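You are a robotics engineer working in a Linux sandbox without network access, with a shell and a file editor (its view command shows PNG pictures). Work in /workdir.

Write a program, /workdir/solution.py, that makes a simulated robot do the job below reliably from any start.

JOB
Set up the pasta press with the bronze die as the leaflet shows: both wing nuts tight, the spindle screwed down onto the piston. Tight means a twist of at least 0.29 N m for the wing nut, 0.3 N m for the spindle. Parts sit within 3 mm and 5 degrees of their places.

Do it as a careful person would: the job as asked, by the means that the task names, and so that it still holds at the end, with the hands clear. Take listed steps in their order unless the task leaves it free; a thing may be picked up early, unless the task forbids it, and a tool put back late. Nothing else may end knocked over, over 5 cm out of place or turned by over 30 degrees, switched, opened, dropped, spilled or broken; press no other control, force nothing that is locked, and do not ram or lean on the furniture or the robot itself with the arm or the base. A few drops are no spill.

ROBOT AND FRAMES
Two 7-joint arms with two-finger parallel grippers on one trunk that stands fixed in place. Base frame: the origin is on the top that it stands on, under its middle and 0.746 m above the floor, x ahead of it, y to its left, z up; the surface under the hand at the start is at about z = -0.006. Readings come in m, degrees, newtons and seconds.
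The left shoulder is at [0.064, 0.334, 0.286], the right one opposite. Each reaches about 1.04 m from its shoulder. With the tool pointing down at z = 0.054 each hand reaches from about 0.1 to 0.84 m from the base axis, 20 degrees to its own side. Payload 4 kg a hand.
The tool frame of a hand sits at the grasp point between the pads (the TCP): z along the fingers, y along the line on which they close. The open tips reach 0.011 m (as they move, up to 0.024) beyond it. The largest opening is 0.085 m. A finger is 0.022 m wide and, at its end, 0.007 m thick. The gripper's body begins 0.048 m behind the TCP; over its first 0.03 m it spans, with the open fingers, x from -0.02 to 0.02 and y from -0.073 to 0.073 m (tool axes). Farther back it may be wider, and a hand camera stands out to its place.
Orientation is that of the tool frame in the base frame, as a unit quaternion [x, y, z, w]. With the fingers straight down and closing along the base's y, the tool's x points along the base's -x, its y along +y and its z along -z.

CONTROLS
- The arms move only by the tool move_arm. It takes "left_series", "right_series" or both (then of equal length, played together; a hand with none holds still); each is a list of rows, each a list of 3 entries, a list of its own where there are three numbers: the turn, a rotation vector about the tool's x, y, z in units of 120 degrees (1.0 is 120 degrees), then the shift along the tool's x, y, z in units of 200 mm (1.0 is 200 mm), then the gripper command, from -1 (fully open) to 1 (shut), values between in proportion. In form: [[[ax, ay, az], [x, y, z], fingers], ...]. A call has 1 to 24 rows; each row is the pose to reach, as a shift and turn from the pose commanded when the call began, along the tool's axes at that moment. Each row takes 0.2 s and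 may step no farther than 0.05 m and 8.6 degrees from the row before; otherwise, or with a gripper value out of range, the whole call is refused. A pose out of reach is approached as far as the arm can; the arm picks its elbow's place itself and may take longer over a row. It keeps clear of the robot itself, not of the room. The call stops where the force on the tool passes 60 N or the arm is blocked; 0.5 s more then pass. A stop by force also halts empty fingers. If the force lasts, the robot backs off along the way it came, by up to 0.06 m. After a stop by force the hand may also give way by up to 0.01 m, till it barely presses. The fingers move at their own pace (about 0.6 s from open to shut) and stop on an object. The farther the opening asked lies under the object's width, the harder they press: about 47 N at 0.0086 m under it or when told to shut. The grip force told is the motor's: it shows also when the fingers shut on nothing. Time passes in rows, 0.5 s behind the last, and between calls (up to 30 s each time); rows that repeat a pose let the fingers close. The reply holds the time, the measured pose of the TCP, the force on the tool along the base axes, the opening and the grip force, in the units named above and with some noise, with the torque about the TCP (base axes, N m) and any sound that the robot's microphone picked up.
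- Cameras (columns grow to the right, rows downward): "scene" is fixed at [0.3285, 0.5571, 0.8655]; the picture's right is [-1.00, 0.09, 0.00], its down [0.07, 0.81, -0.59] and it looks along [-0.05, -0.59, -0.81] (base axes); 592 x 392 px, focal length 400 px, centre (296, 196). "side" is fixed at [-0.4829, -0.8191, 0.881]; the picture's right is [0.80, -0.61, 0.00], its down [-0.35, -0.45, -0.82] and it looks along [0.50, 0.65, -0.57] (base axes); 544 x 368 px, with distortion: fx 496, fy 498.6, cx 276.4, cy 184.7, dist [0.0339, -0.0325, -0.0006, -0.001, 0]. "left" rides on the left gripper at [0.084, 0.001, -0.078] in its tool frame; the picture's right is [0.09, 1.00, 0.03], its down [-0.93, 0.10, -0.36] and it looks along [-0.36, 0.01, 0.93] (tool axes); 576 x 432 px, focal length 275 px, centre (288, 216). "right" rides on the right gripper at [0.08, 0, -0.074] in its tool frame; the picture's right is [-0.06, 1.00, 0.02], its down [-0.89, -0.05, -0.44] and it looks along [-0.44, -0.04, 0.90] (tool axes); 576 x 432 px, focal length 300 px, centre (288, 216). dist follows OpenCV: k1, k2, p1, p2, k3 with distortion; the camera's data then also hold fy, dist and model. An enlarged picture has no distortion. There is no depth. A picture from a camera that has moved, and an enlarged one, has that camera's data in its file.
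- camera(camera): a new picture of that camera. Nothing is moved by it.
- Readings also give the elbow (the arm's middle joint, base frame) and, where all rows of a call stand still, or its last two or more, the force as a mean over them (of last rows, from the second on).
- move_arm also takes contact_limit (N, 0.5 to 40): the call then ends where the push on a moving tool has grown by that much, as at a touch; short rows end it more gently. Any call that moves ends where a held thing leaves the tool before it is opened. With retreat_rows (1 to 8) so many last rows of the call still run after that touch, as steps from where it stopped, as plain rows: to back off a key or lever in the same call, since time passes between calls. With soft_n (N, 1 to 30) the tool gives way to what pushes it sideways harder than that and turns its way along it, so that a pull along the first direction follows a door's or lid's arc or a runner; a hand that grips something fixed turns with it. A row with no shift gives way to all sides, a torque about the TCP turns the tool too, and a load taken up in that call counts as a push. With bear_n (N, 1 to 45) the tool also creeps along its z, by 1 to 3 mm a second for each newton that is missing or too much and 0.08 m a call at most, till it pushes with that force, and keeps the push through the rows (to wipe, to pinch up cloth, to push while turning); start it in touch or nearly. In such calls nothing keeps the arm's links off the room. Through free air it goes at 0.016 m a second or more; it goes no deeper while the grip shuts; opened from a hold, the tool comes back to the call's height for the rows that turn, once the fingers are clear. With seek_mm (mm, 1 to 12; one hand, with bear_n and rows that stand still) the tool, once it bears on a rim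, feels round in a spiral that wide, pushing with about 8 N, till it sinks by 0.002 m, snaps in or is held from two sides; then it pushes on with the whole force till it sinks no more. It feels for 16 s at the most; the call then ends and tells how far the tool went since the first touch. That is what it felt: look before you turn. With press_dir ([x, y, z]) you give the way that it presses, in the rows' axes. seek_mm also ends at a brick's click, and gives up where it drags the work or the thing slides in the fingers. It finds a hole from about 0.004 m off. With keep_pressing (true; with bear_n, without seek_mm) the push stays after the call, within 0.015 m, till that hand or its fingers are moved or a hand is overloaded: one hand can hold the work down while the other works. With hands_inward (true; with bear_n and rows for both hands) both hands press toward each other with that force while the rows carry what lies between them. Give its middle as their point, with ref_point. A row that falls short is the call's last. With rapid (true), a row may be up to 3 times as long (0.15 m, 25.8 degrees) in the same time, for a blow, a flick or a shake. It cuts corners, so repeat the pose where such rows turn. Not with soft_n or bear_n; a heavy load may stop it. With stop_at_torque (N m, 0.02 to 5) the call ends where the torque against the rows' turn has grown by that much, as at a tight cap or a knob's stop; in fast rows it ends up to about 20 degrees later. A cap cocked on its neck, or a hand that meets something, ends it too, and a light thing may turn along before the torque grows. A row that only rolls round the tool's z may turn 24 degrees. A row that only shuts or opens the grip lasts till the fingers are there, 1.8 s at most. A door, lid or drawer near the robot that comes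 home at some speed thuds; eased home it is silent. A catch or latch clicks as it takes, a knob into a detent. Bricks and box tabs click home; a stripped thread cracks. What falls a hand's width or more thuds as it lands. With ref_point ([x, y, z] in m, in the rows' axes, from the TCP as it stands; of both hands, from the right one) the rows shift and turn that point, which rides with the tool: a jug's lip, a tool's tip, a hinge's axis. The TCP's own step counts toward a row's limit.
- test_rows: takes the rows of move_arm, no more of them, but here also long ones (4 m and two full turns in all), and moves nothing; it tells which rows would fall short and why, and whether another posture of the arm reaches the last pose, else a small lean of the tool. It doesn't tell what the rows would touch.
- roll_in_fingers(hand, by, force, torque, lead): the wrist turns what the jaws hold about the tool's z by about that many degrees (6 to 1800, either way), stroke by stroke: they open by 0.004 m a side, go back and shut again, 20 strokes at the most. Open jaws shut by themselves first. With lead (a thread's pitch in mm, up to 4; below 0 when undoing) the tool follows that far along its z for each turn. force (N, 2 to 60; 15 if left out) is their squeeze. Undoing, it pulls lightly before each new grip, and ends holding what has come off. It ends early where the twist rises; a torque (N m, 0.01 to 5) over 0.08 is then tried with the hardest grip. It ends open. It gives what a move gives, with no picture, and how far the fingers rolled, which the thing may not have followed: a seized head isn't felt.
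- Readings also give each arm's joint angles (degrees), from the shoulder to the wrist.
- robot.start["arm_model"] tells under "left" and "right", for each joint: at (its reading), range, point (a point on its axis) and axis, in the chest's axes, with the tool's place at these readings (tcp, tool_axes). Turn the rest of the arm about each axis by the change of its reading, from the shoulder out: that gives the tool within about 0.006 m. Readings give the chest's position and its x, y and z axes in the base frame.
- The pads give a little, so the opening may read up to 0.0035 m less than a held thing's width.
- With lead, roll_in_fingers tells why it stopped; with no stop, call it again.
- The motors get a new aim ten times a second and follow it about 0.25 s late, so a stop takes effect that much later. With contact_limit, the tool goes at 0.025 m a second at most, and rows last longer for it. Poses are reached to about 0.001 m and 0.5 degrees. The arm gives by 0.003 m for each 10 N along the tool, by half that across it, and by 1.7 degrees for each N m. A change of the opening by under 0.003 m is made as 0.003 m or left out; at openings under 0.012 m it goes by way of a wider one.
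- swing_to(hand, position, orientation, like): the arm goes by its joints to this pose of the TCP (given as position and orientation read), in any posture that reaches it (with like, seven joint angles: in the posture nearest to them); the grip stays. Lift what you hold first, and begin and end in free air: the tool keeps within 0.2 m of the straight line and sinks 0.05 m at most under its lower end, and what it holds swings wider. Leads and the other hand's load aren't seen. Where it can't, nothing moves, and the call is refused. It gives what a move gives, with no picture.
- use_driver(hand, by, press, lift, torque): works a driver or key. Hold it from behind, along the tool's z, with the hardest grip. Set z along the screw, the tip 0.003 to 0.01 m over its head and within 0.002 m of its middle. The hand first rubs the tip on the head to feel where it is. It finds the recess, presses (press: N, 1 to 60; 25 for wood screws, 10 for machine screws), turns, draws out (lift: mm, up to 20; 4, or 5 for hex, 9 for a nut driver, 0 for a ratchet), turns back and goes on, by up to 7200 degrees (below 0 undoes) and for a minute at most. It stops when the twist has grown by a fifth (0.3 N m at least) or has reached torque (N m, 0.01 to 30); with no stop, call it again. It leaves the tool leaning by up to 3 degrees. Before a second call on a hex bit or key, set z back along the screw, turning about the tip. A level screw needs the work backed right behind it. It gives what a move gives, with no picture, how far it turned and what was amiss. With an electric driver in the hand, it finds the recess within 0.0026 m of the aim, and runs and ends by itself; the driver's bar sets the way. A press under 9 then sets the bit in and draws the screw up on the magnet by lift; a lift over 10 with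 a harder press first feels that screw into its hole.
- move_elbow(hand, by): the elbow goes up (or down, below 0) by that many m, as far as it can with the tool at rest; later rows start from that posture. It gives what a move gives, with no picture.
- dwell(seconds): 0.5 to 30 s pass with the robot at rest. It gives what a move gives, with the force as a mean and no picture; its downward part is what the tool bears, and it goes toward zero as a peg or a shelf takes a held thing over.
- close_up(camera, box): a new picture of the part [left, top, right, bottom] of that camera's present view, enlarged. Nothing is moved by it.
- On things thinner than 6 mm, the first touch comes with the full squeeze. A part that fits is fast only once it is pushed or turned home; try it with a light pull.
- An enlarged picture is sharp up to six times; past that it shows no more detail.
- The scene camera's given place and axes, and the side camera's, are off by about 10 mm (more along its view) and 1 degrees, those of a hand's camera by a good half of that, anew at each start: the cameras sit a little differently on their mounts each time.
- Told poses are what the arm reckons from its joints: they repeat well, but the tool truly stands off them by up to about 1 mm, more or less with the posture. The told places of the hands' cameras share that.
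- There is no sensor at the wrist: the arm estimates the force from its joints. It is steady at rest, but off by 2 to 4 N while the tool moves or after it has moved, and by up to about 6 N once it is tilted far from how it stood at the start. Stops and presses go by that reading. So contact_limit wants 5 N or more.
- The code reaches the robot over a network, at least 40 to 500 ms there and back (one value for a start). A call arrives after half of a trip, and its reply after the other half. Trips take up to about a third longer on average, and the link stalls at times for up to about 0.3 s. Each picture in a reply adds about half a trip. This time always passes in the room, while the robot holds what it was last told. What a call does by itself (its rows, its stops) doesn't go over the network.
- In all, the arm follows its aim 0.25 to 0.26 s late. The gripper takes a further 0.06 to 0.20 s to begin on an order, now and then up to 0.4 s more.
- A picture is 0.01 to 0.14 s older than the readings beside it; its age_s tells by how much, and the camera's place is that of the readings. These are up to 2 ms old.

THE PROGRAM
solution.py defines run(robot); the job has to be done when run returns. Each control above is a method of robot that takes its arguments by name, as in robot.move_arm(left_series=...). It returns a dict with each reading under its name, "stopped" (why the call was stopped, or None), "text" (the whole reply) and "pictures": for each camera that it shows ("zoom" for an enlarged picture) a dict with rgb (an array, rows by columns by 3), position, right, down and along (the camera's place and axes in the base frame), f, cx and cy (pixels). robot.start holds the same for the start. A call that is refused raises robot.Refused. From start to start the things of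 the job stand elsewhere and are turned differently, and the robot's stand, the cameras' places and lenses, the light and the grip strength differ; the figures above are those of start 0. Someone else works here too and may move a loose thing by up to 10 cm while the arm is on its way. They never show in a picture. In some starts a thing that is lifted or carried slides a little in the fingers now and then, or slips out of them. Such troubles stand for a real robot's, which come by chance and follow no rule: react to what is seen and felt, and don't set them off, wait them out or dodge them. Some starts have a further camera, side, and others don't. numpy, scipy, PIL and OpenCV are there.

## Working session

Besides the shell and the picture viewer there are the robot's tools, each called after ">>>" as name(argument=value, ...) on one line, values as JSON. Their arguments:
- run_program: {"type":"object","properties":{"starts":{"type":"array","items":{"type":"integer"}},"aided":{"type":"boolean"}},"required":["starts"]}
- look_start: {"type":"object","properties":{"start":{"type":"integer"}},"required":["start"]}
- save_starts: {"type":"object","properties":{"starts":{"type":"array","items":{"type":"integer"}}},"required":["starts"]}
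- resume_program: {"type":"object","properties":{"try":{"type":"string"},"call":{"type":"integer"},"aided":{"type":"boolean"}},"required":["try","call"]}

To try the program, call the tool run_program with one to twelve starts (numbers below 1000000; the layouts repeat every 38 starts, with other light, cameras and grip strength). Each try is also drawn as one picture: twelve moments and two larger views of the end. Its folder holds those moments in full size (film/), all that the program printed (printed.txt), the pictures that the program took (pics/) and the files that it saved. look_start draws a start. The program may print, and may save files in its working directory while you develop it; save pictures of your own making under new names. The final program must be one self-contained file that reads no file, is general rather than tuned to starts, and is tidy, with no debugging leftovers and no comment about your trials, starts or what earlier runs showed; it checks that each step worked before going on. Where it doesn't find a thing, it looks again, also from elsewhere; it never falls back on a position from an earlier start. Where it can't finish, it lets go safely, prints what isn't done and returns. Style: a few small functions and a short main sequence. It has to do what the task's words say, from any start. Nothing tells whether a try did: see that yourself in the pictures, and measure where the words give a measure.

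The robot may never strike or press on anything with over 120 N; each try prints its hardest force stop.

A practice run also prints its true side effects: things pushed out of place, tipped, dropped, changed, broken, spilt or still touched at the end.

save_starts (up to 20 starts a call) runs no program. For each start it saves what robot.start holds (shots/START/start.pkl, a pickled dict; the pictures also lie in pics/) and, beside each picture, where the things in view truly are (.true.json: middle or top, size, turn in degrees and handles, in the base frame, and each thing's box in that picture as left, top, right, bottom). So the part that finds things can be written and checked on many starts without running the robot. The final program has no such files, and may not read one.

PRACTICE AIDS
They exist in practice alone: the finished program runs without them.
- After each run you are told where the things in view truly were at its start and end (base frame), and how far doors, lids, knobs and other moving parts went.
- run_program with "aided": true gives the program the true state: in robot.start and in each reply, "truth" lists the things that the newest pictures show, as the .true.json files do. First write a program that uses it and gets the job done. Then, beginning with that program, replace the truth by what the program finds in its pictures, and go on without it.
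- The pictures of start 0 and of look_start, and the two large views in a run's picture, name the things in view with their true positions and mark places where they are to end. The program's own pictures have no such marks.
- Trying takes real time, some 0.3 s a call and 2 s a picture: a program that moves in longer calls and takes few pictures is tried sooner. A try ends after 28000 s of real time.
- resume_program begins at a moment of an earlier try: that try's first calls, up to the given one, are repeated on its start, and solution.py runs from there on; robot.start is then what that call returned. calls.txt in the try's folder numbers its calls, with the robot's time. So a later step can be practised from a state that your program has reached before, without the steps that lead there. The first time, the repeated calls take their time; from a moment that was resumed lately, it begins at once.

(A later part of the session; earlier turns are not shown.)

```bash
cd /workdir && cat src/f_handling.py src/g_job.py
```

```text
# ---------------------------------------------------------------- handling

ANY_WAY, ANY_LEAN = range(0, 360, 15), range(-25, 136, 5)

# Where a part may be held: the level, how far the tips go past it, the width there, the turns of the hand.
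NUT_HUB, WING_TIPS, SPINDLE_HUB = (7, 3, 17, (0, 180)), (18, 7, 41, (90, 270)), (80, 9, 26, (0, 180))
SHAFT = [(52, 6, 15, (90, 270)), (43, 2.5, 15, (90, 270))]
HOLDS = {
    "bronze die": [(10, 4, 50, ANY_WAY)],
    "barrel": [(66, 10, 56, ANY_WAY)],
    "piston": [(29, 8, 14, ANY_WAY)],
    "yoke": [(7, 4, 44, (0, 180)), (22, 7, 30, ANY_WAY)],
    "wing nut": [WING_TIPS, NUT_HUB],
    "spindle": [SPINDLE_HUB, *SHAFT],
}
TOPPLED_HOLDS = {
    "barrel": [(45, 10, 54, (90, 270))],
    "yoke": [(27, 6, 30, (90, 270)), (32, 6, 30, (90, 270))],
    "wing nut": [WING_TIPS, (13, 4, 41, (90, 270)), (13, 2, 41, (90, 270))],
    "spindle": SHAFT,
}

# The hand stays within MOST_LEAN of straight down. A part set down at a slight tilt settles by itself.
MOST_LEAN, SLIGHT_TILT = 56, 22


def is_handy(pose):
    return tilt(pose) > 180 - MOST_LEAN


@dataclass
class Grasp:
    """An arm's TCP in the frame of a part, and the part's width there."""
    arm: Arm
    pose: np.ndarray
    width: float

    @property
    def opening(self):
        return self.width + 0.012

    def room(self, thing_pose, obstacles, opening):
        """The hand's clearance on a part at that pose, and on its way to it and up from it."""
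        pose = thing_pose @ self.pose
        way = [p for back in (0.012, 0.045, 0.1) for p in (pose @ shift(z=-back), shift(z=back) @ pose)]
        if not (is_handy(pose) and all(map(self.arm.reaches, [pose, *way]))):
            return 0.0
        least = min(gap(hand_shape(width).at(pose), obstacles) for width in (self.width, opening))
        return 0.0 if least < 0.7 * MM else min(0.015, 8 * least, *(gap(hand_shape(opening).at(p), obstacles) for p in way))

    def merit(self, thing_pose, obstacles, opening):
        """More for room, easy reach and an upright hand; 0 where the grasp is not possible."""
        room, pose = self.room(thing_pose, obstacles, opening), thing_pose @ self.pose
        if room < 0.004:
            return 0.0
        _, reach, _, _, _, roll = self.arm.polar(pose)
        return room / 0.004 - abs(reach - 0.42) / 0.15 - abs(roll) / 400 + tilt(pose) / 10

    def best_goal(self, goals, obstacles):
        """The goal at which this grasp has most merit, or None."""
        merits = [self.merit(goal, obstacles, self.width + 0.008) for goal in goals]
        return goals[np.argmax(merits)] if any(merits) else None


def rolled(thing):
    """How far a lying thing has rolled about its own axis."""
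    return np.degrees(np.arctan2(*thing.pose[2, :2])) if 45 < tilt(thing.pose) < 135 else 0


def grasps(arms, thing, hold, leans):
    level, bite, width = np.array(hold[:3]) * MM * thing.size
    for lean, spin in itertools.product(leans, hold[3]):
        pose = shift(z=level) @ turn("zy", spin - rolled(thing), 180 + lean) @ shift(z=bite - finger_reach(width))
        if is_handy(thing.pose @ pose) and gap(hand_shape(width + 0.003).at(pose), [thing.at(shift())]) > 0.5 * MM:
            yield from (Grasp(arm, pose, width) for arm in arms)


def holds(bench, thing):
    if tilt(thing.pose) > 45:
        return TOPPLED_HOLDS[thing.name]
    among_pegs = thing.name == "wing nut" and thing.pose[2, 3] > bench.stand.pose[2, 3] + 0.02
    return [WING_TIPS] if among_pegs else HOLDS[thing.name]


def plan(bench, thing, goals, leans):
    """The thing, the best grasp that brings it to one of the goals, and that goal; or None."""
    obstacles = bench.obstacles(thing)
    for hold in holds(bench, thing):
        options = [(grasp.merit(thing.pose, obstacles, grasp.opening), grasp) for grasp in grasps(bench.arms, thing, hold, leans)]
        for merit, grasp in sorted(options, key=lambda option: -option[0]):
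            if merit and (goal := grasp.best_goal(goals, obstacles)) is not None:
                stops = [shift(z=up) @ pose @ grasp.pose for pose in (thing.pose, goal) for up in (0.1, 0, 0.1)]
                if bench.can_follow(grasp.arm, *stops):
                    return thing, grasp, goal
    return None


def seize(thing, grasp):
    """Goes the last short way to a thing and shuts the fingers on it."""
    arm = grasp.arm
    arm.go(line(arm.pose, thing.pose @ grasp.pose, 0.004), contact_limit=TOUCH)
    arm.set_grip(grasp.width - 0.01)
    if abs(arm.opening - grasp.width) > 0.004:
        raise Trouble(f"the fingers missed the {thing.name}")
    arm.load = thing.at(inv(arm.pose) @ thing.pose)


def pick(bench, thing, grasp):
    """Comes up to a thing, looking again at each stage, and lifts it."""
    def confirm(slack):
        seen = bench.refit(thing, [arm.sight(thing)], 0, slack, 0.0005)
        if not seen or gap(arm.hand.at(thing.pose @ grasp.pose), bench.obstacles(thing)) < 0:
            raise Trouble(f"the {thing.name} is no longer where it was")

    arm = grasp.arm
    bench.travel(arm, thing.pose @ grasp.pose @ shift(z=-0.08), grasp.opening)
    confirm(0.008)
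    arm.go(line(arm.pose, thing.pose @ grasp.pose @ shift(z=-0.03), 0.015))
    confirm(0.003)
    seize(thing, grasp)
    bench.loose.remove(thing)
    lift(bench, arm)
    check_load(arm, 0.005)


def lift(bench, arm):
    """Raises the load a little: straight up if there is room, else away from what is near."""
    def room(way):
        return min(0.01, *(gap(body.at(way @ body.pose), bench.obstacles()) for body in (arm.hand, arm.carried)))

    way = max((shift(x, y, 0.04) for x, y in itertools.product((0, 0.01, -0.01), repeat=2)), key=room)
    arm.go(line(arm.pose, way @ arm.pose, 0.012))


def check_load(arm, slack):
    """Notes how the load sits in the fingers; tells whether it was seen there."""
    thing = arm.carried
    lean = np.degrees(np.arctan2(*arm.load.pose[[0, 2], 2]))
    pivot = arm.pose @ shift(z=finger_reach(arm.opening) - 0.005) @ turn("y", lean)
    seen = recognise(thing, [arm.sight(thing)], [0.003, 0.001, 0.0015, 0.5, 3, 5], slack, pivot=pivot)
    arm.load.pose = inv(arm.pose) @ thing.pose
    return seen


def hover(bench, arm, goal):
    """Carries the load to a pose in the air; tells whether it was seen there."""
    bench.travel(arm, shift(z=0.02) @ goal @ inv(arm.load.pose))
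    check_load(arm, 0.012)
    arm.go([goal @ inv(arm.load.pose)])
    return check_load(arm, 0.003)


def lower(arm, depth):
    """Sinks gently, or rises, till something holds the load back."""
    arm.run(line(arm.aim, shift(z=-depth) @ arm.aim, 1.3 * MM), contact_limit=TOUCH)


def withdraw(arm, distance=0.045):
    arm.load = None
    arm.set_grip(arm.opening + 0.008)
    arm.run(line(arm.pose, arm.pose @ shift(z=-distance), 0.012))


def let_go(arm):
    thing = arm.carried
    withdraw(arm)
    return thing


def free_spots(bench, thing):
    """The few places on the table that have the most room round them."""
    spots = np.array(list(itertools.product(np.arange(0.1, 0.5, 0.01), np.arange(-0.3, 0.3, 0.01), bench.stand.pose[2:3, 3])))
    room = np.min([other.distance(spots + [0, 0, up]) - up / 2 for other in bench.obstacles(thing)[1:] for up in (0.005, 0.12)], axis=0)
    strain = np.max([abs(norm((spots - arm.shoulder)[:, :2], axis=1) - 0.42) for arm in bench.arms], axis=0)
    worth = np.minimum(room, 0.12) - 0.2 * strain
    for _ in range(4):
        spot = spots[worth.argmax()]
        worth[norm(spots - spot, axis=1) < 0.1] = -1
        yield spot


def poses_on(spot, thing, angle):
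    face = resting(thing, angle) @ turn("z", rolled(thing))
    return [shift(*spot) @ turn("z", spin) @ face for spin in ANY_WAY]


def put_down(bench, arm, goal):
    hover(bench, arm, shift(z=0.005) @ goal)
    lower(arm, 0.015)
    bench.loose.append(let_go(arm))
    if tilt(goal) > 1:
        bench.locate(bench.loose[-1])


def set_aside(bench, arm):
    grasp = Grasp(arm, inv(arm.load.pose), arm.opening)
    for spot, angle in itertools.product(free_spots(bench, arm.load), resting_tilts(arm.load)):
        if (goal := grasp.best_goal(poses_on(spot, arm.load, angle), bench.obstacles())) is not None:
            return put_down(bench, arm, goal)
    raise Trouble(f"there is no place for the {arm.load.name}")


def recover(bench):
    """Frees both hands: what they still carry is put down on the table."""
    for arm in bench.arms:
        if arm.load and arm.opening - arm.grip > 0.004:
            set_aside(bench, arm)
        elif arm.load:
            bench.loose.append(arm.carried)
            arm.load = None
        elif arm.grip < FULLY_OPEN:
            withdraw(arm)


def plan_standing(bench, thing, spot):
    """A move that leaves a thing upright on that spot, or None."""
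    move = plan(bench, thing, poses_on(spot, thing, 0), ANY_LEAN)
    if not move and thing.name in ("yoke", "wing nut"):
        move = plan(bench, thing, poses_on(spot, thing, SLIGHT_TILT), ANY_LEAN)
    return move


def plan_lying(bench, thing, spot, angle):
    """A move that lays a toppled thing on that spot, if it can so that it may be stood up next; or None."""
    if tilt(thing.pose) > 135:
        goals = [pose @ turn("z", spin) for pose in poses_on(spot, thing, angle + SLIGHT_TILT) for spin in (0, 180)]
    else:
        goals = [pose for pose in poses_on(spot, thing, angle)[::3] if plan_standing(bench, thing.at(pose), spot)]
    return plan(bench, thing, goals, ANY_LEAN)


def stopovers(bench, thing):
    """Moves that bring a thing nearer to standing where it can be gripped from above."""
    spots = list(free_spots(bench, thing))
    yield from (plan_standing(bench, thing, spot) for spot in spots)
    if tilt(thing.pose) > 45:
        yield from (plan_lying(bench, thing, spot, angle) for spot in spots for angle in resting_tilts(thing) if 45 < angle < 135)


def first(moves):
    return next(filter(None, moves), (None, None, None))


def take(bench, name, goals):
    """Picks up a part from straight above, if need be after moving it; gives the arm and the goal that suits it."""
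    for _ in range(5):
        thing, grasp, goal = first(plan(bench, thing, goals, [0]) for thing in bench.named(name))
        if thing:
            pick(bench, thing, grasp)
            return grasp.arm, goal
        thing, grasp, goal = first(move for thing in bench.named(name) for move in stopovers(bench, thing))
        if not thing:
            break
        pick(bench, thing, grasp)
        put_down(bench, grasp.arm, goal)
    raise Trouble(f"the {name} cannot be gripped")


# ---------------------------------------------------------------- the job

# The level on the stand at which a part comes to rest, how far it dips in on its way there, and its possible turns.
SEATS = {
    "bronze die": (51, 5, ANY_WAY),
    "barrel": (56, 9, ANY_WAY),
    "piston": (108, 24, ANY_WAY),
    "yoke": (132, 22, (0, 180)),
    "wing nut": (152.5, 1, ANY_WAY),
    "spindle": (163, 1, ANY_WAY),
}
ROD_SPACING, PISTON_HEIGHT = 56, 36

# The pitch of each thread, and a hold on the hub, in which the wings or the bar bear on the fingers if it slips.
THREADS = {"wing nut": (1.5 * MM, NUT_HUB), "spindle": (4 * MM, SPINDLE_HUB)}
MOST_ROLL = 135

# Twists in N m. The arm's estimate may be 0.3 too high, so TIGHT lies well over what the job asks.
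SNUG, TIGHT = 0.4, 0.8

# Pushes in N.
GENTLE, FIRM = 12, 45


def press(arm, poses, force, **options):
    """Bears down through the poses, and eases off again."""
    arm.run(poses, bear_n=force, **options)
    arm.run([arm.aim] * 6, bear_n=6)


def line_up(bench, arm, goal, height):
    """Holds the load at that height over its goal, by a look at both; gives the goal as seen from there."""
    if not hover(bench, arm, shift(z=height) @ goal):
        raise Trouble(f"the {arm.load.name} has slipped")
    stand = bench.stand.at(bench.stand.pose)
    if fit(stand, [arm.look()], [0.002, 0.002], 0.002, [arm.carried, *bench.built]) > SEEN:
        goal = stand.pose @ inv(bench.stand.pose) @ goal
    arm.go([shift(z=height) @ goal @ inv(arm.load.pose)])
    return goal


def seat(bench, arm, goal):
    """Brings the load home, or starts it on its thread; if that fails, it is lifted off again.

    A piston that sticks on its way is left there, as it would lift the barrel.
    """
    def rest():
        return arm.carried.pose[2, 3] - goal[2, 3]

    name = arm.load.name
    dip = SEATS[name][1] * bench.stand.size * MM
    force, leeway = (FIRM, 0.8 * dip) if name == "piston" else (GENTLE, 3.5 * MM)
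    goal = line_up(bench, arm, goal, dip + 4 * MM)
    lower(arm, dip + 12 * MM)
    for push in range(3):
        if rest() > 2 * MM:
            search = {"seek_mm": 4} if push == 1 and rest() > 0.8 * dip else {}
            press(arm, [arm.aim] * 24, force, **search)
    if rest() > leeway:
        arm.go(line(arm.aim, shift(z=dip + 4 * MM) @ arm.aim, 0.005))
    elif name in THREADS:
        arm.twist(MOST_ROLL - arm.roll(arm.pose), 8, arm.load.pose @ turn("x", 180), bear_n=9, stop_at_torque=SNUG)
        lower(arm, -0.008)
    return rest() < leeway


def both_sides(bench, arm, part):
    return [bench.view([arm], part.middle(), 0.25, yaw, -10, 0.16) for yaw in (180, 0)]


def is_home(part, goal):
    x, y, z = (part.pose - goal)[:3, 3]
    return np.hypot(x, y) < 3 * MM and -20 * MM < z < 3 * MM and tilt(part.pose) < 4


def put_in(bench, name, goals):
    """Fetches a part and leaves it at one of the goals; gives the arm and the part."""
    arm, goal = take(bench, name, goals)
    if name in THREADS:
        goal = min(goals, key=lambda goal: (arm.roll(goal @ inv(arm.load.pose)) + MOST_ROLL) % 360)
    if not any(seat(bench, arm, goal) for _ in range(3)):
        raise Trouble(f"the {name} does not go home")
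    bench.loose.append(part := let_go(arm))
    if name not in THREADS:
        part.pose = goal
    return arm, part


def tamp(bench, piston, goal):
    """Presses a sticking piston home with the shut fingertips, leading its stem to the middle."""
    top = piston.spot(z=PISTON_HEIGHT)[:3, 3]
    arm = bench.arms_for(top)[0]
    bench.travel(arm, pointing_down(top + [0, 0, finger_reach(0) + 0.006], 120 * arm.sign), 0)
    lower(arm, 0.012)
    press(arm, [shift(*share * (goal[:2, 3] - top[:2])) @ arm.aim for share in np.linspace(0, 1, 24)], FIRM)
    withdraw(arm)
    piston.pose = goal
    return arm, piston


def install(bench, name, side=0):
    """Puts a part in its place and looks whether it sits there."""
    level, dip, spins = SEATS[name]
    goals = [bench.stand.spot(ROD_SPACING * side, 0, level) @ turn("z", spin) for spin in spins]
    part = min(bench.named(name), key=lambda thing: apart(thing.pose, goals[0]))
    if not is_home(part, goals[0]):
        sticks = name == "piston" and apart(part.pose, goals[0]) < 0.9 * dip * MM
        arm, part = tamp(bench, part, goals[0]) if sticks else put_in(bench, name, goals)
        if not (bench.refit_along(part, both_sides(bench, arm, part), np.arange(0, dip, 8) * MM) and is_home(part, goals[0])):
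            raise Trouble(f"the {name} is not seated")
    bench.loose.remove(part)
    bench.built.append(part)


def gauge(bench, arm, part):
    """Looks how far a threaded part has still to go: all three end level with the yoke's top."""
    yoke = bench.built[3]
    pictures = both_sides(bench, arm, part)
    if not (bench.refit(yoke, pictures, 1) and bench.refit(part, pictures, 0, spins=ALL_SPINS)):
        raise Trouble(f"the {part.name} is not on its thread")
    return part.pose[2, 3] - yoke.spot(z=TOPS["yoke"])[2, 3]


def wind(bench, arm, part, angle, step, torque):
    """Turns a part down its thread, stroke by stroke; tells whether the twist reached that torque on the way."""
    pitch, hold = THREADS[part.name]
    part.pose = shift(*part.pose[:3, 3]) @ turn("z", to_vector(part.pose)[5])
    for stroke in range(int(angle / 180) + 3):
        grasp = min(grasps([arm], part, hold, [0]), key=lambda g: (arm.roll(part.pose @ g.pose) + MOST_ROLL) % 360)
        if stroke:
            arm.twist(arm.roll(part.pose @ grasp.pose) - arm.roll(arm.pose), 23)
        else:
            bench.travel(arm, shift(z=0.03) @ part.pose @ grasp.pose, grasp.opening)
        seize(part, grasp)
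        roll = arm.roll(arm.pose)
        stopped = arm.twist(min(angle, MOST_ROLL - roll), step, bear_n=5, stop_at_torque=torque)
        reached = "torque" in str(stopped) and "torque" in str(arm.twist(15, 1, stop_at_torque=torque))
        turned = arm.roll(arm.pose) - roll
        part.pose, angle = part.pose @ turn("z", -turned) @ shift(z=-pitch * turned / 360), angle - turned
        withdraw(arm, 0.03)
        if reached or angle < 10:
            return reached
    return False


def run_down(bench, index):
    """Screws a part down till it all but touches; one nut tightened alone would cock the yoke."""
    part = bench.built[index]
    arm = bench.arms_for(part.middle())[0]
    snug = False
    for _ in range(5):
        height = gauge(bench, arm, part)
        angle = 360 * height / THREADS[part.name][0] - 90
        if angle < 60 or (snug and height < 2 * MM):
            return
        snug = wind(bench, arm, part, angle * (0.75 if angle > 720 else 1), 15, SNUG)
    raise Trouble(f"the {part.name} does not run down its thread")


def tighten(bench, index):
    part = bench.built[index]
    arm = bench.arms_for(part.middle())[0]
    run_down(bench, index)
    if not wind(bench, arm, part, 720, 2, TIGHT) or abs(gauge(bench, arm, part)) > 2.5 * MM:
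        raise Trouble(f"the {part.name} does not come tight on its seat")


def find_parts(bench):
    bench.loose.clear()
    for arm in bench.arms:
        arm.swing(bench.rest(arm))
    bench.find_stand()
    bench.take_stock()
    bench.find_nuts()


STEPS = [
    ("find the parts", find_parts),
    ("put in the bronze die", install, "bronze die"),
    ("put on the barrel", install, "barrel"),
    ("push in the piston", install, "piston"),
    ("put on the yoke", install, "yoke"),
    ("start the first wing nut", install, "wing nut", 1),
    ("run down the first wing nut", run_down, 4),
    ("start the second wing nut", install, "wing nut", -1),
    ("tighten the second wing nut", tighten, 5),
    ("tighten the first wing nut", tighten, 4),
    ("start the spindle", install, "spindle"),
    ("tighten the spindle", tighten, 6),
]


def attempt(robot, bench, step, *arguments):
    """Tries a step several times; after each failure the hands are freed and its parts are sought again."""
    for tries in range(8):
        try:
            if tries:
                recover(bench)
                for thing in bench.loose:
                    if thing.name in arguments:
                        bench.locate(thing)
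            step(bench, *arguments)
            return True
        except (Trouble, robot.Refused) as trouble:
            print("Trouble:", trouble)
    return False


def stand_clear(bench):
    for arm in bench.arms:
        if arm.load:
            lower(arm, arm.pose[2, 3])
            withdraw(arm)
        bench.park(arm)


def run(robot):
    bench = Bench(robot)
    steps = list(STEPS)
    while steps and attempt(robot, bench, *steps[0][1:]):
        steps.pop(0)
    attempt(robot, bench, recover)
    attempt(robot, bench, stand_clear)
    print("Not done: " + "; ".join(step[0] for step in steps) if steps else "The press is set up.")
```

```bash
cd /workdir && cat src/dev.py pl.py off.py sm.sh lg.sh state.py src/x_topple.py src/x_exp.py res.sh
```

```text
# ---- dev hooks
import pickle, time, os
LOG=[]; FITS=[]; T0=time.time()
def V(p):
    v=to_vector(p); yaw=np.degrees(np.arctan2(p[1,0],p[0,0])); return f"[{v[0]*1e3:.1f} {v[1]*1e3:.1f} {v[2]*1e3:.1f} yaw {yaw:.1f} tilt {tilt(p):.1f}]"
_pi=Picture.__init__
def _pinit(self,data,arm):
    _pi(self,data,arm); self.n=len(LOG)
    LOG.append(dict({k:v for k,v in data.items() if k!='rgb'},jpg=cv2.imencode('.png',data['rgb'])[1],side=arm.side,reply={k:v for k,v in arm.reply.items() if k not in('pictures','text','arm_model')},err=arm.camera_error))
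Picture.__init__=_pinit
def TT(t): return (t.name,t.pose.copy(),t.size)
_fit=fit
def fit(thing,pictures,freedom,slack,others=(),pivot=None):
    p0=thing.pose; rec=dict(thing=TT(thing),pics=[p.n for p in pictures],freedom=freedom,slack=slack,others=[TT(o) for o in others if o.name in SHAPES],pivot=pivot)
    q=_fit(thing,pictures,freedom,slack,others,pivot); rec.update(out=TT(thing),q=q); FITS.append(rec)
    print(f"   fit#{len(FITS)-1} {thing.name} p{[p.n for p in pictures]} q={q:.2f} {V(thing.pose)} moved {((thing.pose-p0)[:3,3]*1e3).round(1)} s={thing.size:.3f}")
    return q
_find=Map.find
def _f(self,thing,*a,**k):
    t=time.time(); r=_find(self,thing,*a,**k); print(f"   find {thing.name} {r[0]:.2f} {V(r[1].pose)} {time.time()-t:.1f}s"); return r
Map.find=_f
class Spy:
    def __init__(s,r): s._r=r; s.n=0; s.t=0; s.side='left'
    def __getattr__(s,k):
        f=getattr(s._r,k)
        if k in('start','Refused'): return f
        def g(**kw):
            s.n+=1; r=f(**kw); s.t=r.get('time',s.t)
            opts={a:b for a,b in kw.items() if not a.endswith('series')}
            if k in('move_arm','roll_in_fingers','dwell') and (opts or r['stopped'] or 'sound' in r['text'] or len(kw.get('left_series') or kw.get('right_series'))==1 and 'holds_tight' in [f.name for f in __import__('traceback').extract_stack()]):
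                side=kw.get('hand') or ('left' if 'left_series' in kw else 'right' if 'right_series' in kw else s.side); s.side=side
                p=make_pose(r[side+'_position'],Rotation.from_quat(r[side+'_orientation']))
                extra={a:b for a,b in r.items() if not a.startswith(('left','right','chest','text','pictures','time','stopped','truth'))}
                print(f"   c{s.n} t{s.t:.0f} {side[0]} {opts} {V(p)} F{r[side+'_wrist_force']} T{r[side+'_torque']} w{r[side+'_gripper_width']*1e3:.1f} g{r[side+'_grasp_force']}",(r['stopped'] or '')[:90],extra or '')
            if k=='test_rows' and 'short' in r['text']: print('   ',r['text'])
            return r
        return g
_ar=Arm.run
def _arun(self,poses,**o):
    r=_ar(self,poses,**o)
    if not o and (r or apart(self.pose,poses[-1])>.002):
        t=self.reply['text']; print(f"   SHORT c{SPY.n} {self.side} want {V(poses[-1])} is {V(self.pose)} q{self.reading('joint angles').round()} model{self.joints_for(self.pose).round()} F{self.reading('wrist_force')} | {t[:t.find('time')][:200]!r}")
    return r
Arm.run=_arun
SNAP={}; BENCH=[]
_bi=Bench.__init__
def _binit(self,robot): _bi(self,robot); BENCH.append(self)
Bench.__init__=_binit
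def snap():
    b=BENCH[-1]
    SNAP[SPY.n]=dict(fixed=[TT(t) for t in b.fixed],built=[TT(t) for t in b.built],loose=[TT(t) for t in b.loose],arms=[(a.camera_error,a.offset,a.grip,a.load and TT(a.load),a.mount,a.focal) for a in b.arms])
def restore(robot):
    import base64
    S,st=pickle.loads(base64.b64decode(STATE)); SPY.n=CALL
    b=Bench(type('R',(),dict(start=st)))
    b.fixed,b.built,b.loose=([Thing(*t) for t in S[k]] for k in('fixed','built','loose')); b.stand=b.fixed[0]
    for a,(a.camera_error,a.cast,a.grip,l,a.mount,a.focal) in zip(b.arms,S['arms']): a.load=l and Thing(*l); a.offset=np.eye(4) if a.cast is None else a.cast; a.robot=robot; a.reply=robot.start
    SPY.start=st
    return b
def _wrap(name):
    f=globals().get(name)
    if not f: return
    def sh(a): return f"{a.name}{V(a.pose)}" if isinstance(a,Thing) else f"grasp {a.arm.side} w{a.width*1e3:.0f} {V(a.pose)}" if type(a).__name__=='Grasp' else V(a) if getattr(a,'shape',0)==(4,4) else ' '.join(map(sh,a)) if isinstance(a,tuple) else f"{a:.5f}" if isinstance(a,float) else str(a) if isinstance(a,(str,int,bool,np.bool_)) or a is None else ''
    def g(*a,**k):
        print(f"> {name} c{SPY.n} t{SPY.t:.0f} r{time.time()-T0:.0f}",sh(a)); snap(); r=f(*a,**k); snap()
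        if r is not None: print(f"< {name}",sh(r))
        return r
    globals()[name]=g
for _n in 'pick seat let_go put_down install recover gauge wind run_down tighten'.split(): _wrap(_n)
STEPS=[(s[0],globals()[s[1].__name__],*s[2:]) for s in STEPS]
_run=run
def run(robot):
    global SPY
    SPY=Spy(robot)
    np.set_printoptions(suppress=True,linewidth=200)
    try: _run(SPY)
    except Exception:
        import traceback; print('CRASH',traceback.format_exc())
    finally:
        st=dict(SPY.start); st['pictures']={k:v for k,v in st['pictures'].items() if k in('left','right')}
        pickle.dump(dict(start=st,pics=LOG,fits=FITS,snap=SNAP),open('log.pkl','wb'))
        for t in BENCH[-1].built: print('BUILT',t.name,apply(inv(BENCH[-1].stand.frame),t.pose[:3,3]).round(1),round(tilt(t.pose),1))
        print('END',f"c{SPY.n} t{SPY.t:.0f} r{time.time()-T0:.0f} cpu{time.process_time():.0f} mem{__import__('resource').getrusage(0).ru_maxrss//1024}")
        print(' '*2500)
"""offline planner test: pl.py SEED(0 = true places) layouts..."""
from off import *
import off,re
from multiprocessing import Pool
N={'bronze die':'bronze die','loaded barrel':'barrel','parts block':'block','piston':'piston','spindle':'spindle','steel ribbon die':'steel die','wing nut':'wing nut','yoke':'yoke'}
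ST={s:v[0] for s,v in pickle.load(open('cal.pkl','rb')).items()}; LF={}; SP={}
for f in sorted(glob.glob('runs/*/printed.txt')):
    s=int(re.search(r'start(\d+)',f)[1])%38; best=0
    for l in open(f):
        if m:=re.match(r'\s+fit#5 stand p.*q=([\d.]+) \[(.*?) yaw (.*?) tilt',l): ST[s]=shift(*np.array(m[2].split(),float)/1e3)@turn('z',float(m[3]))
class Fake:
    class Refused(Exception): pass
    def __init__(s): s.start=pickle.load(open('shots/0/start.pkl','rb'))
    def test_rows(s,**k): return {'text':''}
LOGS=[]
def put(arm,p): arm.reply=dict(arm.reply); arm.reply[arm.side+'_position']=p[:3,3]; arm.reply[arm.side+'_orientation']=Rotation.from_matrix(p[:3,:3]).as_quat(); arm.last_aim=p; arm.reply[arm.side+'_gripper_width']=arm.grip+.01*bool(arm.load)
def run_(arm,poses,**k):
    if len(poses)>8 and not k:
        bodies=[hand_shape(arm.opening if arm.load else arm.grip)]+[arm.load]*bool(arm.load)
        g=min((gap(b.at(p@b.pose),[o]),o.name) for p in poses[3:] for b in bodies for o in B.obstacles()); bad=sum(not arm.reaches(p) for p in poses)
        if g[0]<.008 or bad: LOGS.append(f"(fly {g[0]*1e3:.0f} {g[1]} unreach {bad})")
    put(arm,poses[-1])
Arm.run=run_; Arm.swing=lambda a,p:put(a,p); Arm.sight=lambda *a:None; Bench.refit=Bench.locate=lambda *a:True; off.check_load=lambda *a:True
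def seize_(t,g):
    a=g.arm; a.grip=g.width-.01; a.load=t.at(inv(g.pose)); put(a,t.pose@g.pose)
    LOGS.append(f"{a.side[0]}{180-tilt(t.pose@g.pose):.0f}"+(f"w{g.width*1e3:.0f}" if t.name=='yoke' else ''))
off.seize=seize_
_pd=put_down
def pd(b,a,g): LOGS.append(f"->{g[0,3]*100:.0f},{g[1,3]*100:.0f}"+(f'T{tilt(g):.0f}' if tilt(g)>1 else '')); _pd(b,a,g); b.loose[-1].pose=g@inv(resting(b.loose[-1],22)) if 1<tilt(g)<45 else g@inv(resting(b.loose[-1],107.5))@resting(b.loose[-1],85.5) if abs(tilt(g)-107.5)<1 else g
off.put_down=pd
def make(s):
    b=Bench(Fake()); T=truth(s); blk=[t for t in T if t['name']=='parts block'][0]; size=blk['size'][0]/.19; z=blk['foot_top_z'][0]
    b.stand=Thing('stand',ST[s].copy(),size); b.stand.pose[2,3]=z
    lf=[t for t in T if t['name']=='leaflet'][0]; L=Thing('leaflet',turn('z',lf['yaw']+90),lf['size'][0]/.4); c=Thing('leaflet',size=L.size).middle()
    L.pose=shift(*lf['centre'][:2],z)@L.pose@shift(-c[0],-c[1]); b.fixed=[b.stand,L]
    for t in T:
        if t['name'] in N:
            th=Thing(N[t['name']],shift(*t['centre'][:2],t['foot_top_z'][0])@turn('z',t['yaw']),size)
            if t['tilt']>20: th.pose=shift(*t['centre'])@turn('zx',t['yaw'],85.5)@shift(z=-.045*size)
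            b.loose.append(th)
    for a in b.arms: a.swing(b.rest(a))
    return b
def one(a):
    global B
    seed,s=a; B=b=make(s); rng=np.random.default_rng(seed*100+s); out=[]; t0=time.time()
    for name,side in [('bronze die',0),('barrel',0),('piston',0),('yoke',0),('wing nut',1),('wing nut',-1),('spindle',0)]:
        LOGS.clear(); th=b.named(name)[0]
        for k in range(50*(seed>0)):
            an=rng.uniform(0,6.3); d=rng.uniform(.05,.1); m=th.middle(); n=th.at(shift(d*np.cos(an),d*np.sin(an),(b.stand.pose-th.pose)[2,3]*(name=='wing nut'))@shift(*m)@turn('z',rng.uniform(-20,20))@shift(*-m)@th.pose)
            if seed>=100 and name in FALLEN: n.pose=shift(*n.middle()[:2],b.stand.pose[2,3])@turn('z',rng.uniform(0,360))@resting(n,rng.choice(FALLEN[name]))@turn('z',rng.uniform(-19,19)*(name=='wing nut'))
            if gap(n,b.others(th))>.02 and gap(n,[Thing("trunk")])>.02 and n.middle()[0]>.03: th.pose=n.pose; break
        level,dip,spins=SEATS[name]; goals=[b.stand.spot(ROD_SPACING*side,0,level)@turn('z',x) for x in spins]; m=th.middle()
        try:
            arm,goal=take(b,name,goals); hover(b,arm,shift(z=(dip+4)*MM)@goal); p=let_go(arm); p.pose=goal; b.built.append(p)
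        except Trouble as e: LOGS.append(f'FAIL@{m[0]*1e3:.0f},{m[1]*1e3:.0f} {str(e)[-12:]}'); [b.loose.append(let_go(a)) for a in b.arms if a.load]; th=b.named(name)[0]; b.loose.remove(th); th.pose=goals[0]; b.built.append(th)
        out.append(name[:2]+':'+' '.join(LOGS))
    return f"{seed}/{s} {time.time()-t0:.0f}s "+' | '.join(out)
if __name__=='__main__':
    jobs=[(int(k),int(s)) for k in sys.argv[1].split(',') for s in (sys.argv[2:] or sorted(ST))]
    for r in Pool(2).imap(one,jobs): print(r,flush=True)
"""offline helpers: load a run's log.pkl as Pictures"""
import glob, pickle, types, time, sys
exec(''.join(open(p).read() for p in sorted(glob.glob('/workdir/src/[a-w]_*.py'))))
from tr import truth
from mont import mont
np.set_printoptions(suppress=True,precision=4,linewidth=200)
def V(p):
    v=to_vector(p); yaw=np.degrees(np.arctan2(p[1,0],p[0,0])); return f"[{v[0]*1e3:.1f} {v[1]*1e3:.1f} {v[2]*1e3:.1f} yaw {yaw:.1f} tilt {tilt(p):.1f}]"
def load(run,only=None):
    global D
    D=pickle.load(open(f'/workdir/runs/{run}/log.pkl','rb'))
    robot=types.SimpleNamespace(start=D['start'])
    arms={s:Arm(robot,s) for s in('left','right')}; P=[]
    for i,d in enumerate(D['pics']):
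        if only is not None and i not in only: P.append(None); continue
        a=arms[d['side']]; a.reply=d['reply']; d['rgb']=cv2.imdecode(d['jpg'],1); a.camera_error=d['err']
        P.append(Picture(d,a))
    load.fits=D.get('fits'); load.robot=robot; load.D=D
    return arms,P
def draw(pic,things,k=1,others=(),col=(0,255,0)):
    im=cv2.resize((255*np.clip(pic.image[...,::-1]/255.,0,1)**.7).astype(np.uint8),None,fx=k,fy=k,interpolation=cv2.INTER_CUBIC if k>=1 else cv2.INTER_AREA)
    for t in things:
        for u,v in (pic.project(t.edges(pic.camera[:3,3],[pic.hand,*others] if t.name!='hand' else [])[:,0])+.5)*k:
            if 0<=u<im.shape[1] and 0<=v<im.shape[0]: im[int(v),int(u)]=col
    return im
def show(run,ks,cols=3,k=.8):
    arms,P=load(run); ims=[]; L=[]
    for i in ks:
        f=load.fits[i]; ims.append(draw(P[f['pics'][-1]],[Thing(*f['out'])],k,[Thing(*o) for o in f['others']])); L.append(f"#{i} {f['q']:.2f}")
    mont(ims,'v/a.png',cols,1,L)
if __name__=='__main__':
    show(sys.argv[1],[int(x) for x in sys.argv[2:]],*((2,1.2) if len(sys.argv)<5 else (3,.8) if len(sys.argv)<12 else (4,.6)))
#!/bin/bash
# short summary of runs: sm.sh 028
for d in /workdir/runs/$1*; do echo "== $(basename $d)"; grep "Trouble\|CRASH\|Error\|^END\|Not done\|set up\|seek_mm\|< seat False\|sound\|left the tool" $d/printed.txt | sed "s/ F\[.*g[0-9.]* / /; s/stopped in row [0-9]* ([a-z]* hand)://; s/{'bear_n': \([0-9]*\), 'seek_mm': 4}/seek\1/" | cut -c1-150; grep "^< gauge" $d/printed.txt | awk '{printf "%.2f ",$3*1000} END{print ""}'; grep ^BUILT $d/printed.txt | cut -c7- | tr -s ' ' | tr '\n' ';'; echo; done
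#!/bin/bash
# compact log view (runs of fits on the same pictures are folded to the best): lg.sh RUN [extra grep -v pattern]
python3 - /workdir/runs/$1/printed.txt <<'P' | grep -v "find \|stand p\|^  File\|^    [a-z~^ ]\|^< plan\|^> let_go\|^> plan${2:+\\|$2}" | sed "s/stopped in row \([0-9]*\) ([a-z]* hand): the force on the tool changed.*/STOP\1/; s/ s=[01]\.[0-9]*//; s/{'contact_limit': 8}/cl/; s/ yaw / y/g; s/ tilt / t/g; s/{'bear_n': 5, 'stop_at_torque': /b/; s/{'stop_at_torque': /s/; s/stopped in row \([0-9]*\) ([a-z]* hand): the torque grew.*/TORQ\1/" | tr -s ' ' | cut -c1-170
import sys,re,itertools
def key(l):
    m=re.match(r'\s+fit#\d+ (.*? p\[.*?\]) q=',l); return m[1] if m else object()
for k,g in itertools.groupby(open(sys.argv[1]),key):
    g=list(g); best=g[0]
    if len(g)>1:
        q=lambda l:float(re.search(r'q=([-\d.]+)',l)[1])
        for l in g:
            if q(l)>q(best)+.02: best=l
    print(best,end='')
P
"""python3 state.py RUN CALL -> src/x_state.py (use bench=restore(robot) with resume_program)"""
import sys,pickle,base64
D=pickle.load(open(f'/workdir/runs/{sys.argv[1]}/log.pkl','rb')); c=int(sys.argv[2]); st=D['start']
for p in st['pictures'].values(): p.pop('rgb',0)
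open('/workdir/src/x_state.py','w').write(f"CALL={c}\nSTATE={base64.b64encode(pickle.dumps((D['snap'][c],st)))!r}\n")
def run(robot):
    bench=restore(robot)
    for a in bench.arms: a.last_aim=a.pose
    for name in NAMES:
        for k in range(3):
            try:
                recover(bench)
                thing=max(bench.named(name),key=lambda t:tilt(t.pose)) if not k else bench.named(name)[-1]
                bench.locate(thing)
                for _ in range(3):
                    if tilt(thing.pose)<20: break
                    t0=time.time(); thing,grasp,goal=first(stopovers(bench,thing))
                    if not thing: raise Trouble('no plan')
                    print('##',name,V(thing.pose),'grasp',V(grasp.pose),'goal',V(goal),round(time.time()-t0))
                    pick(bench,thing,grasp); put_down(bench,grasp.arm,goal); thing=bench.loose[-1]
                bench.locate(thing); print('## now',name,V(thing.pose)); break
            except Trouble as t: print('## Trouble:',name,str(t)[:120])
    attempt(robot,bench,recover); attempt(robot,bench,stand_clear)
def run(robot):
    bench=restore(robot)
    for a in bench.arms: a.last_aim=a.pose
    for name in NAMES:
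        for k in range(3):
            try:
                recover(bench)
                thing=max(bench.named(name),key=lambda t:tilt(t.pose)) if not k else bench.named(name)[-1]
                bench.locate(thing)
                for _ in range(3):
                    if tilt(thing.pose)<20: break
                    t0=time.time(); thing,grasp,goal=first(stopovers(bench,thing))
                    if not thing: raise Trouble('no plan')
                    print('##',name,V(thing.pose),'grasp',V(grasp.pose),'goal',V(goal),round(time.time()-t0))
                    pick(bench,thing,grasp); put_down(bench,grasp.arm,goal); thing=bench.loose[-1]
                bench.locate(thing); print('## now',name,V(thing.pose)); break
            except Trouble as t: print('## Trouble:',name,str(t)[:120])
    attempt(robot,bench,recover); attempt(robot,bench,stand_clear)
#!/bin/bash
# res.sh RUN CALL FROM [TO]: build for resume_program at step FROM
cd /workdir; python3 state.py $1 $2 && echo "FROM,TO=$3,${4:-99}" >> src/x_state.py && python3 build.py x_state x_res dev
```

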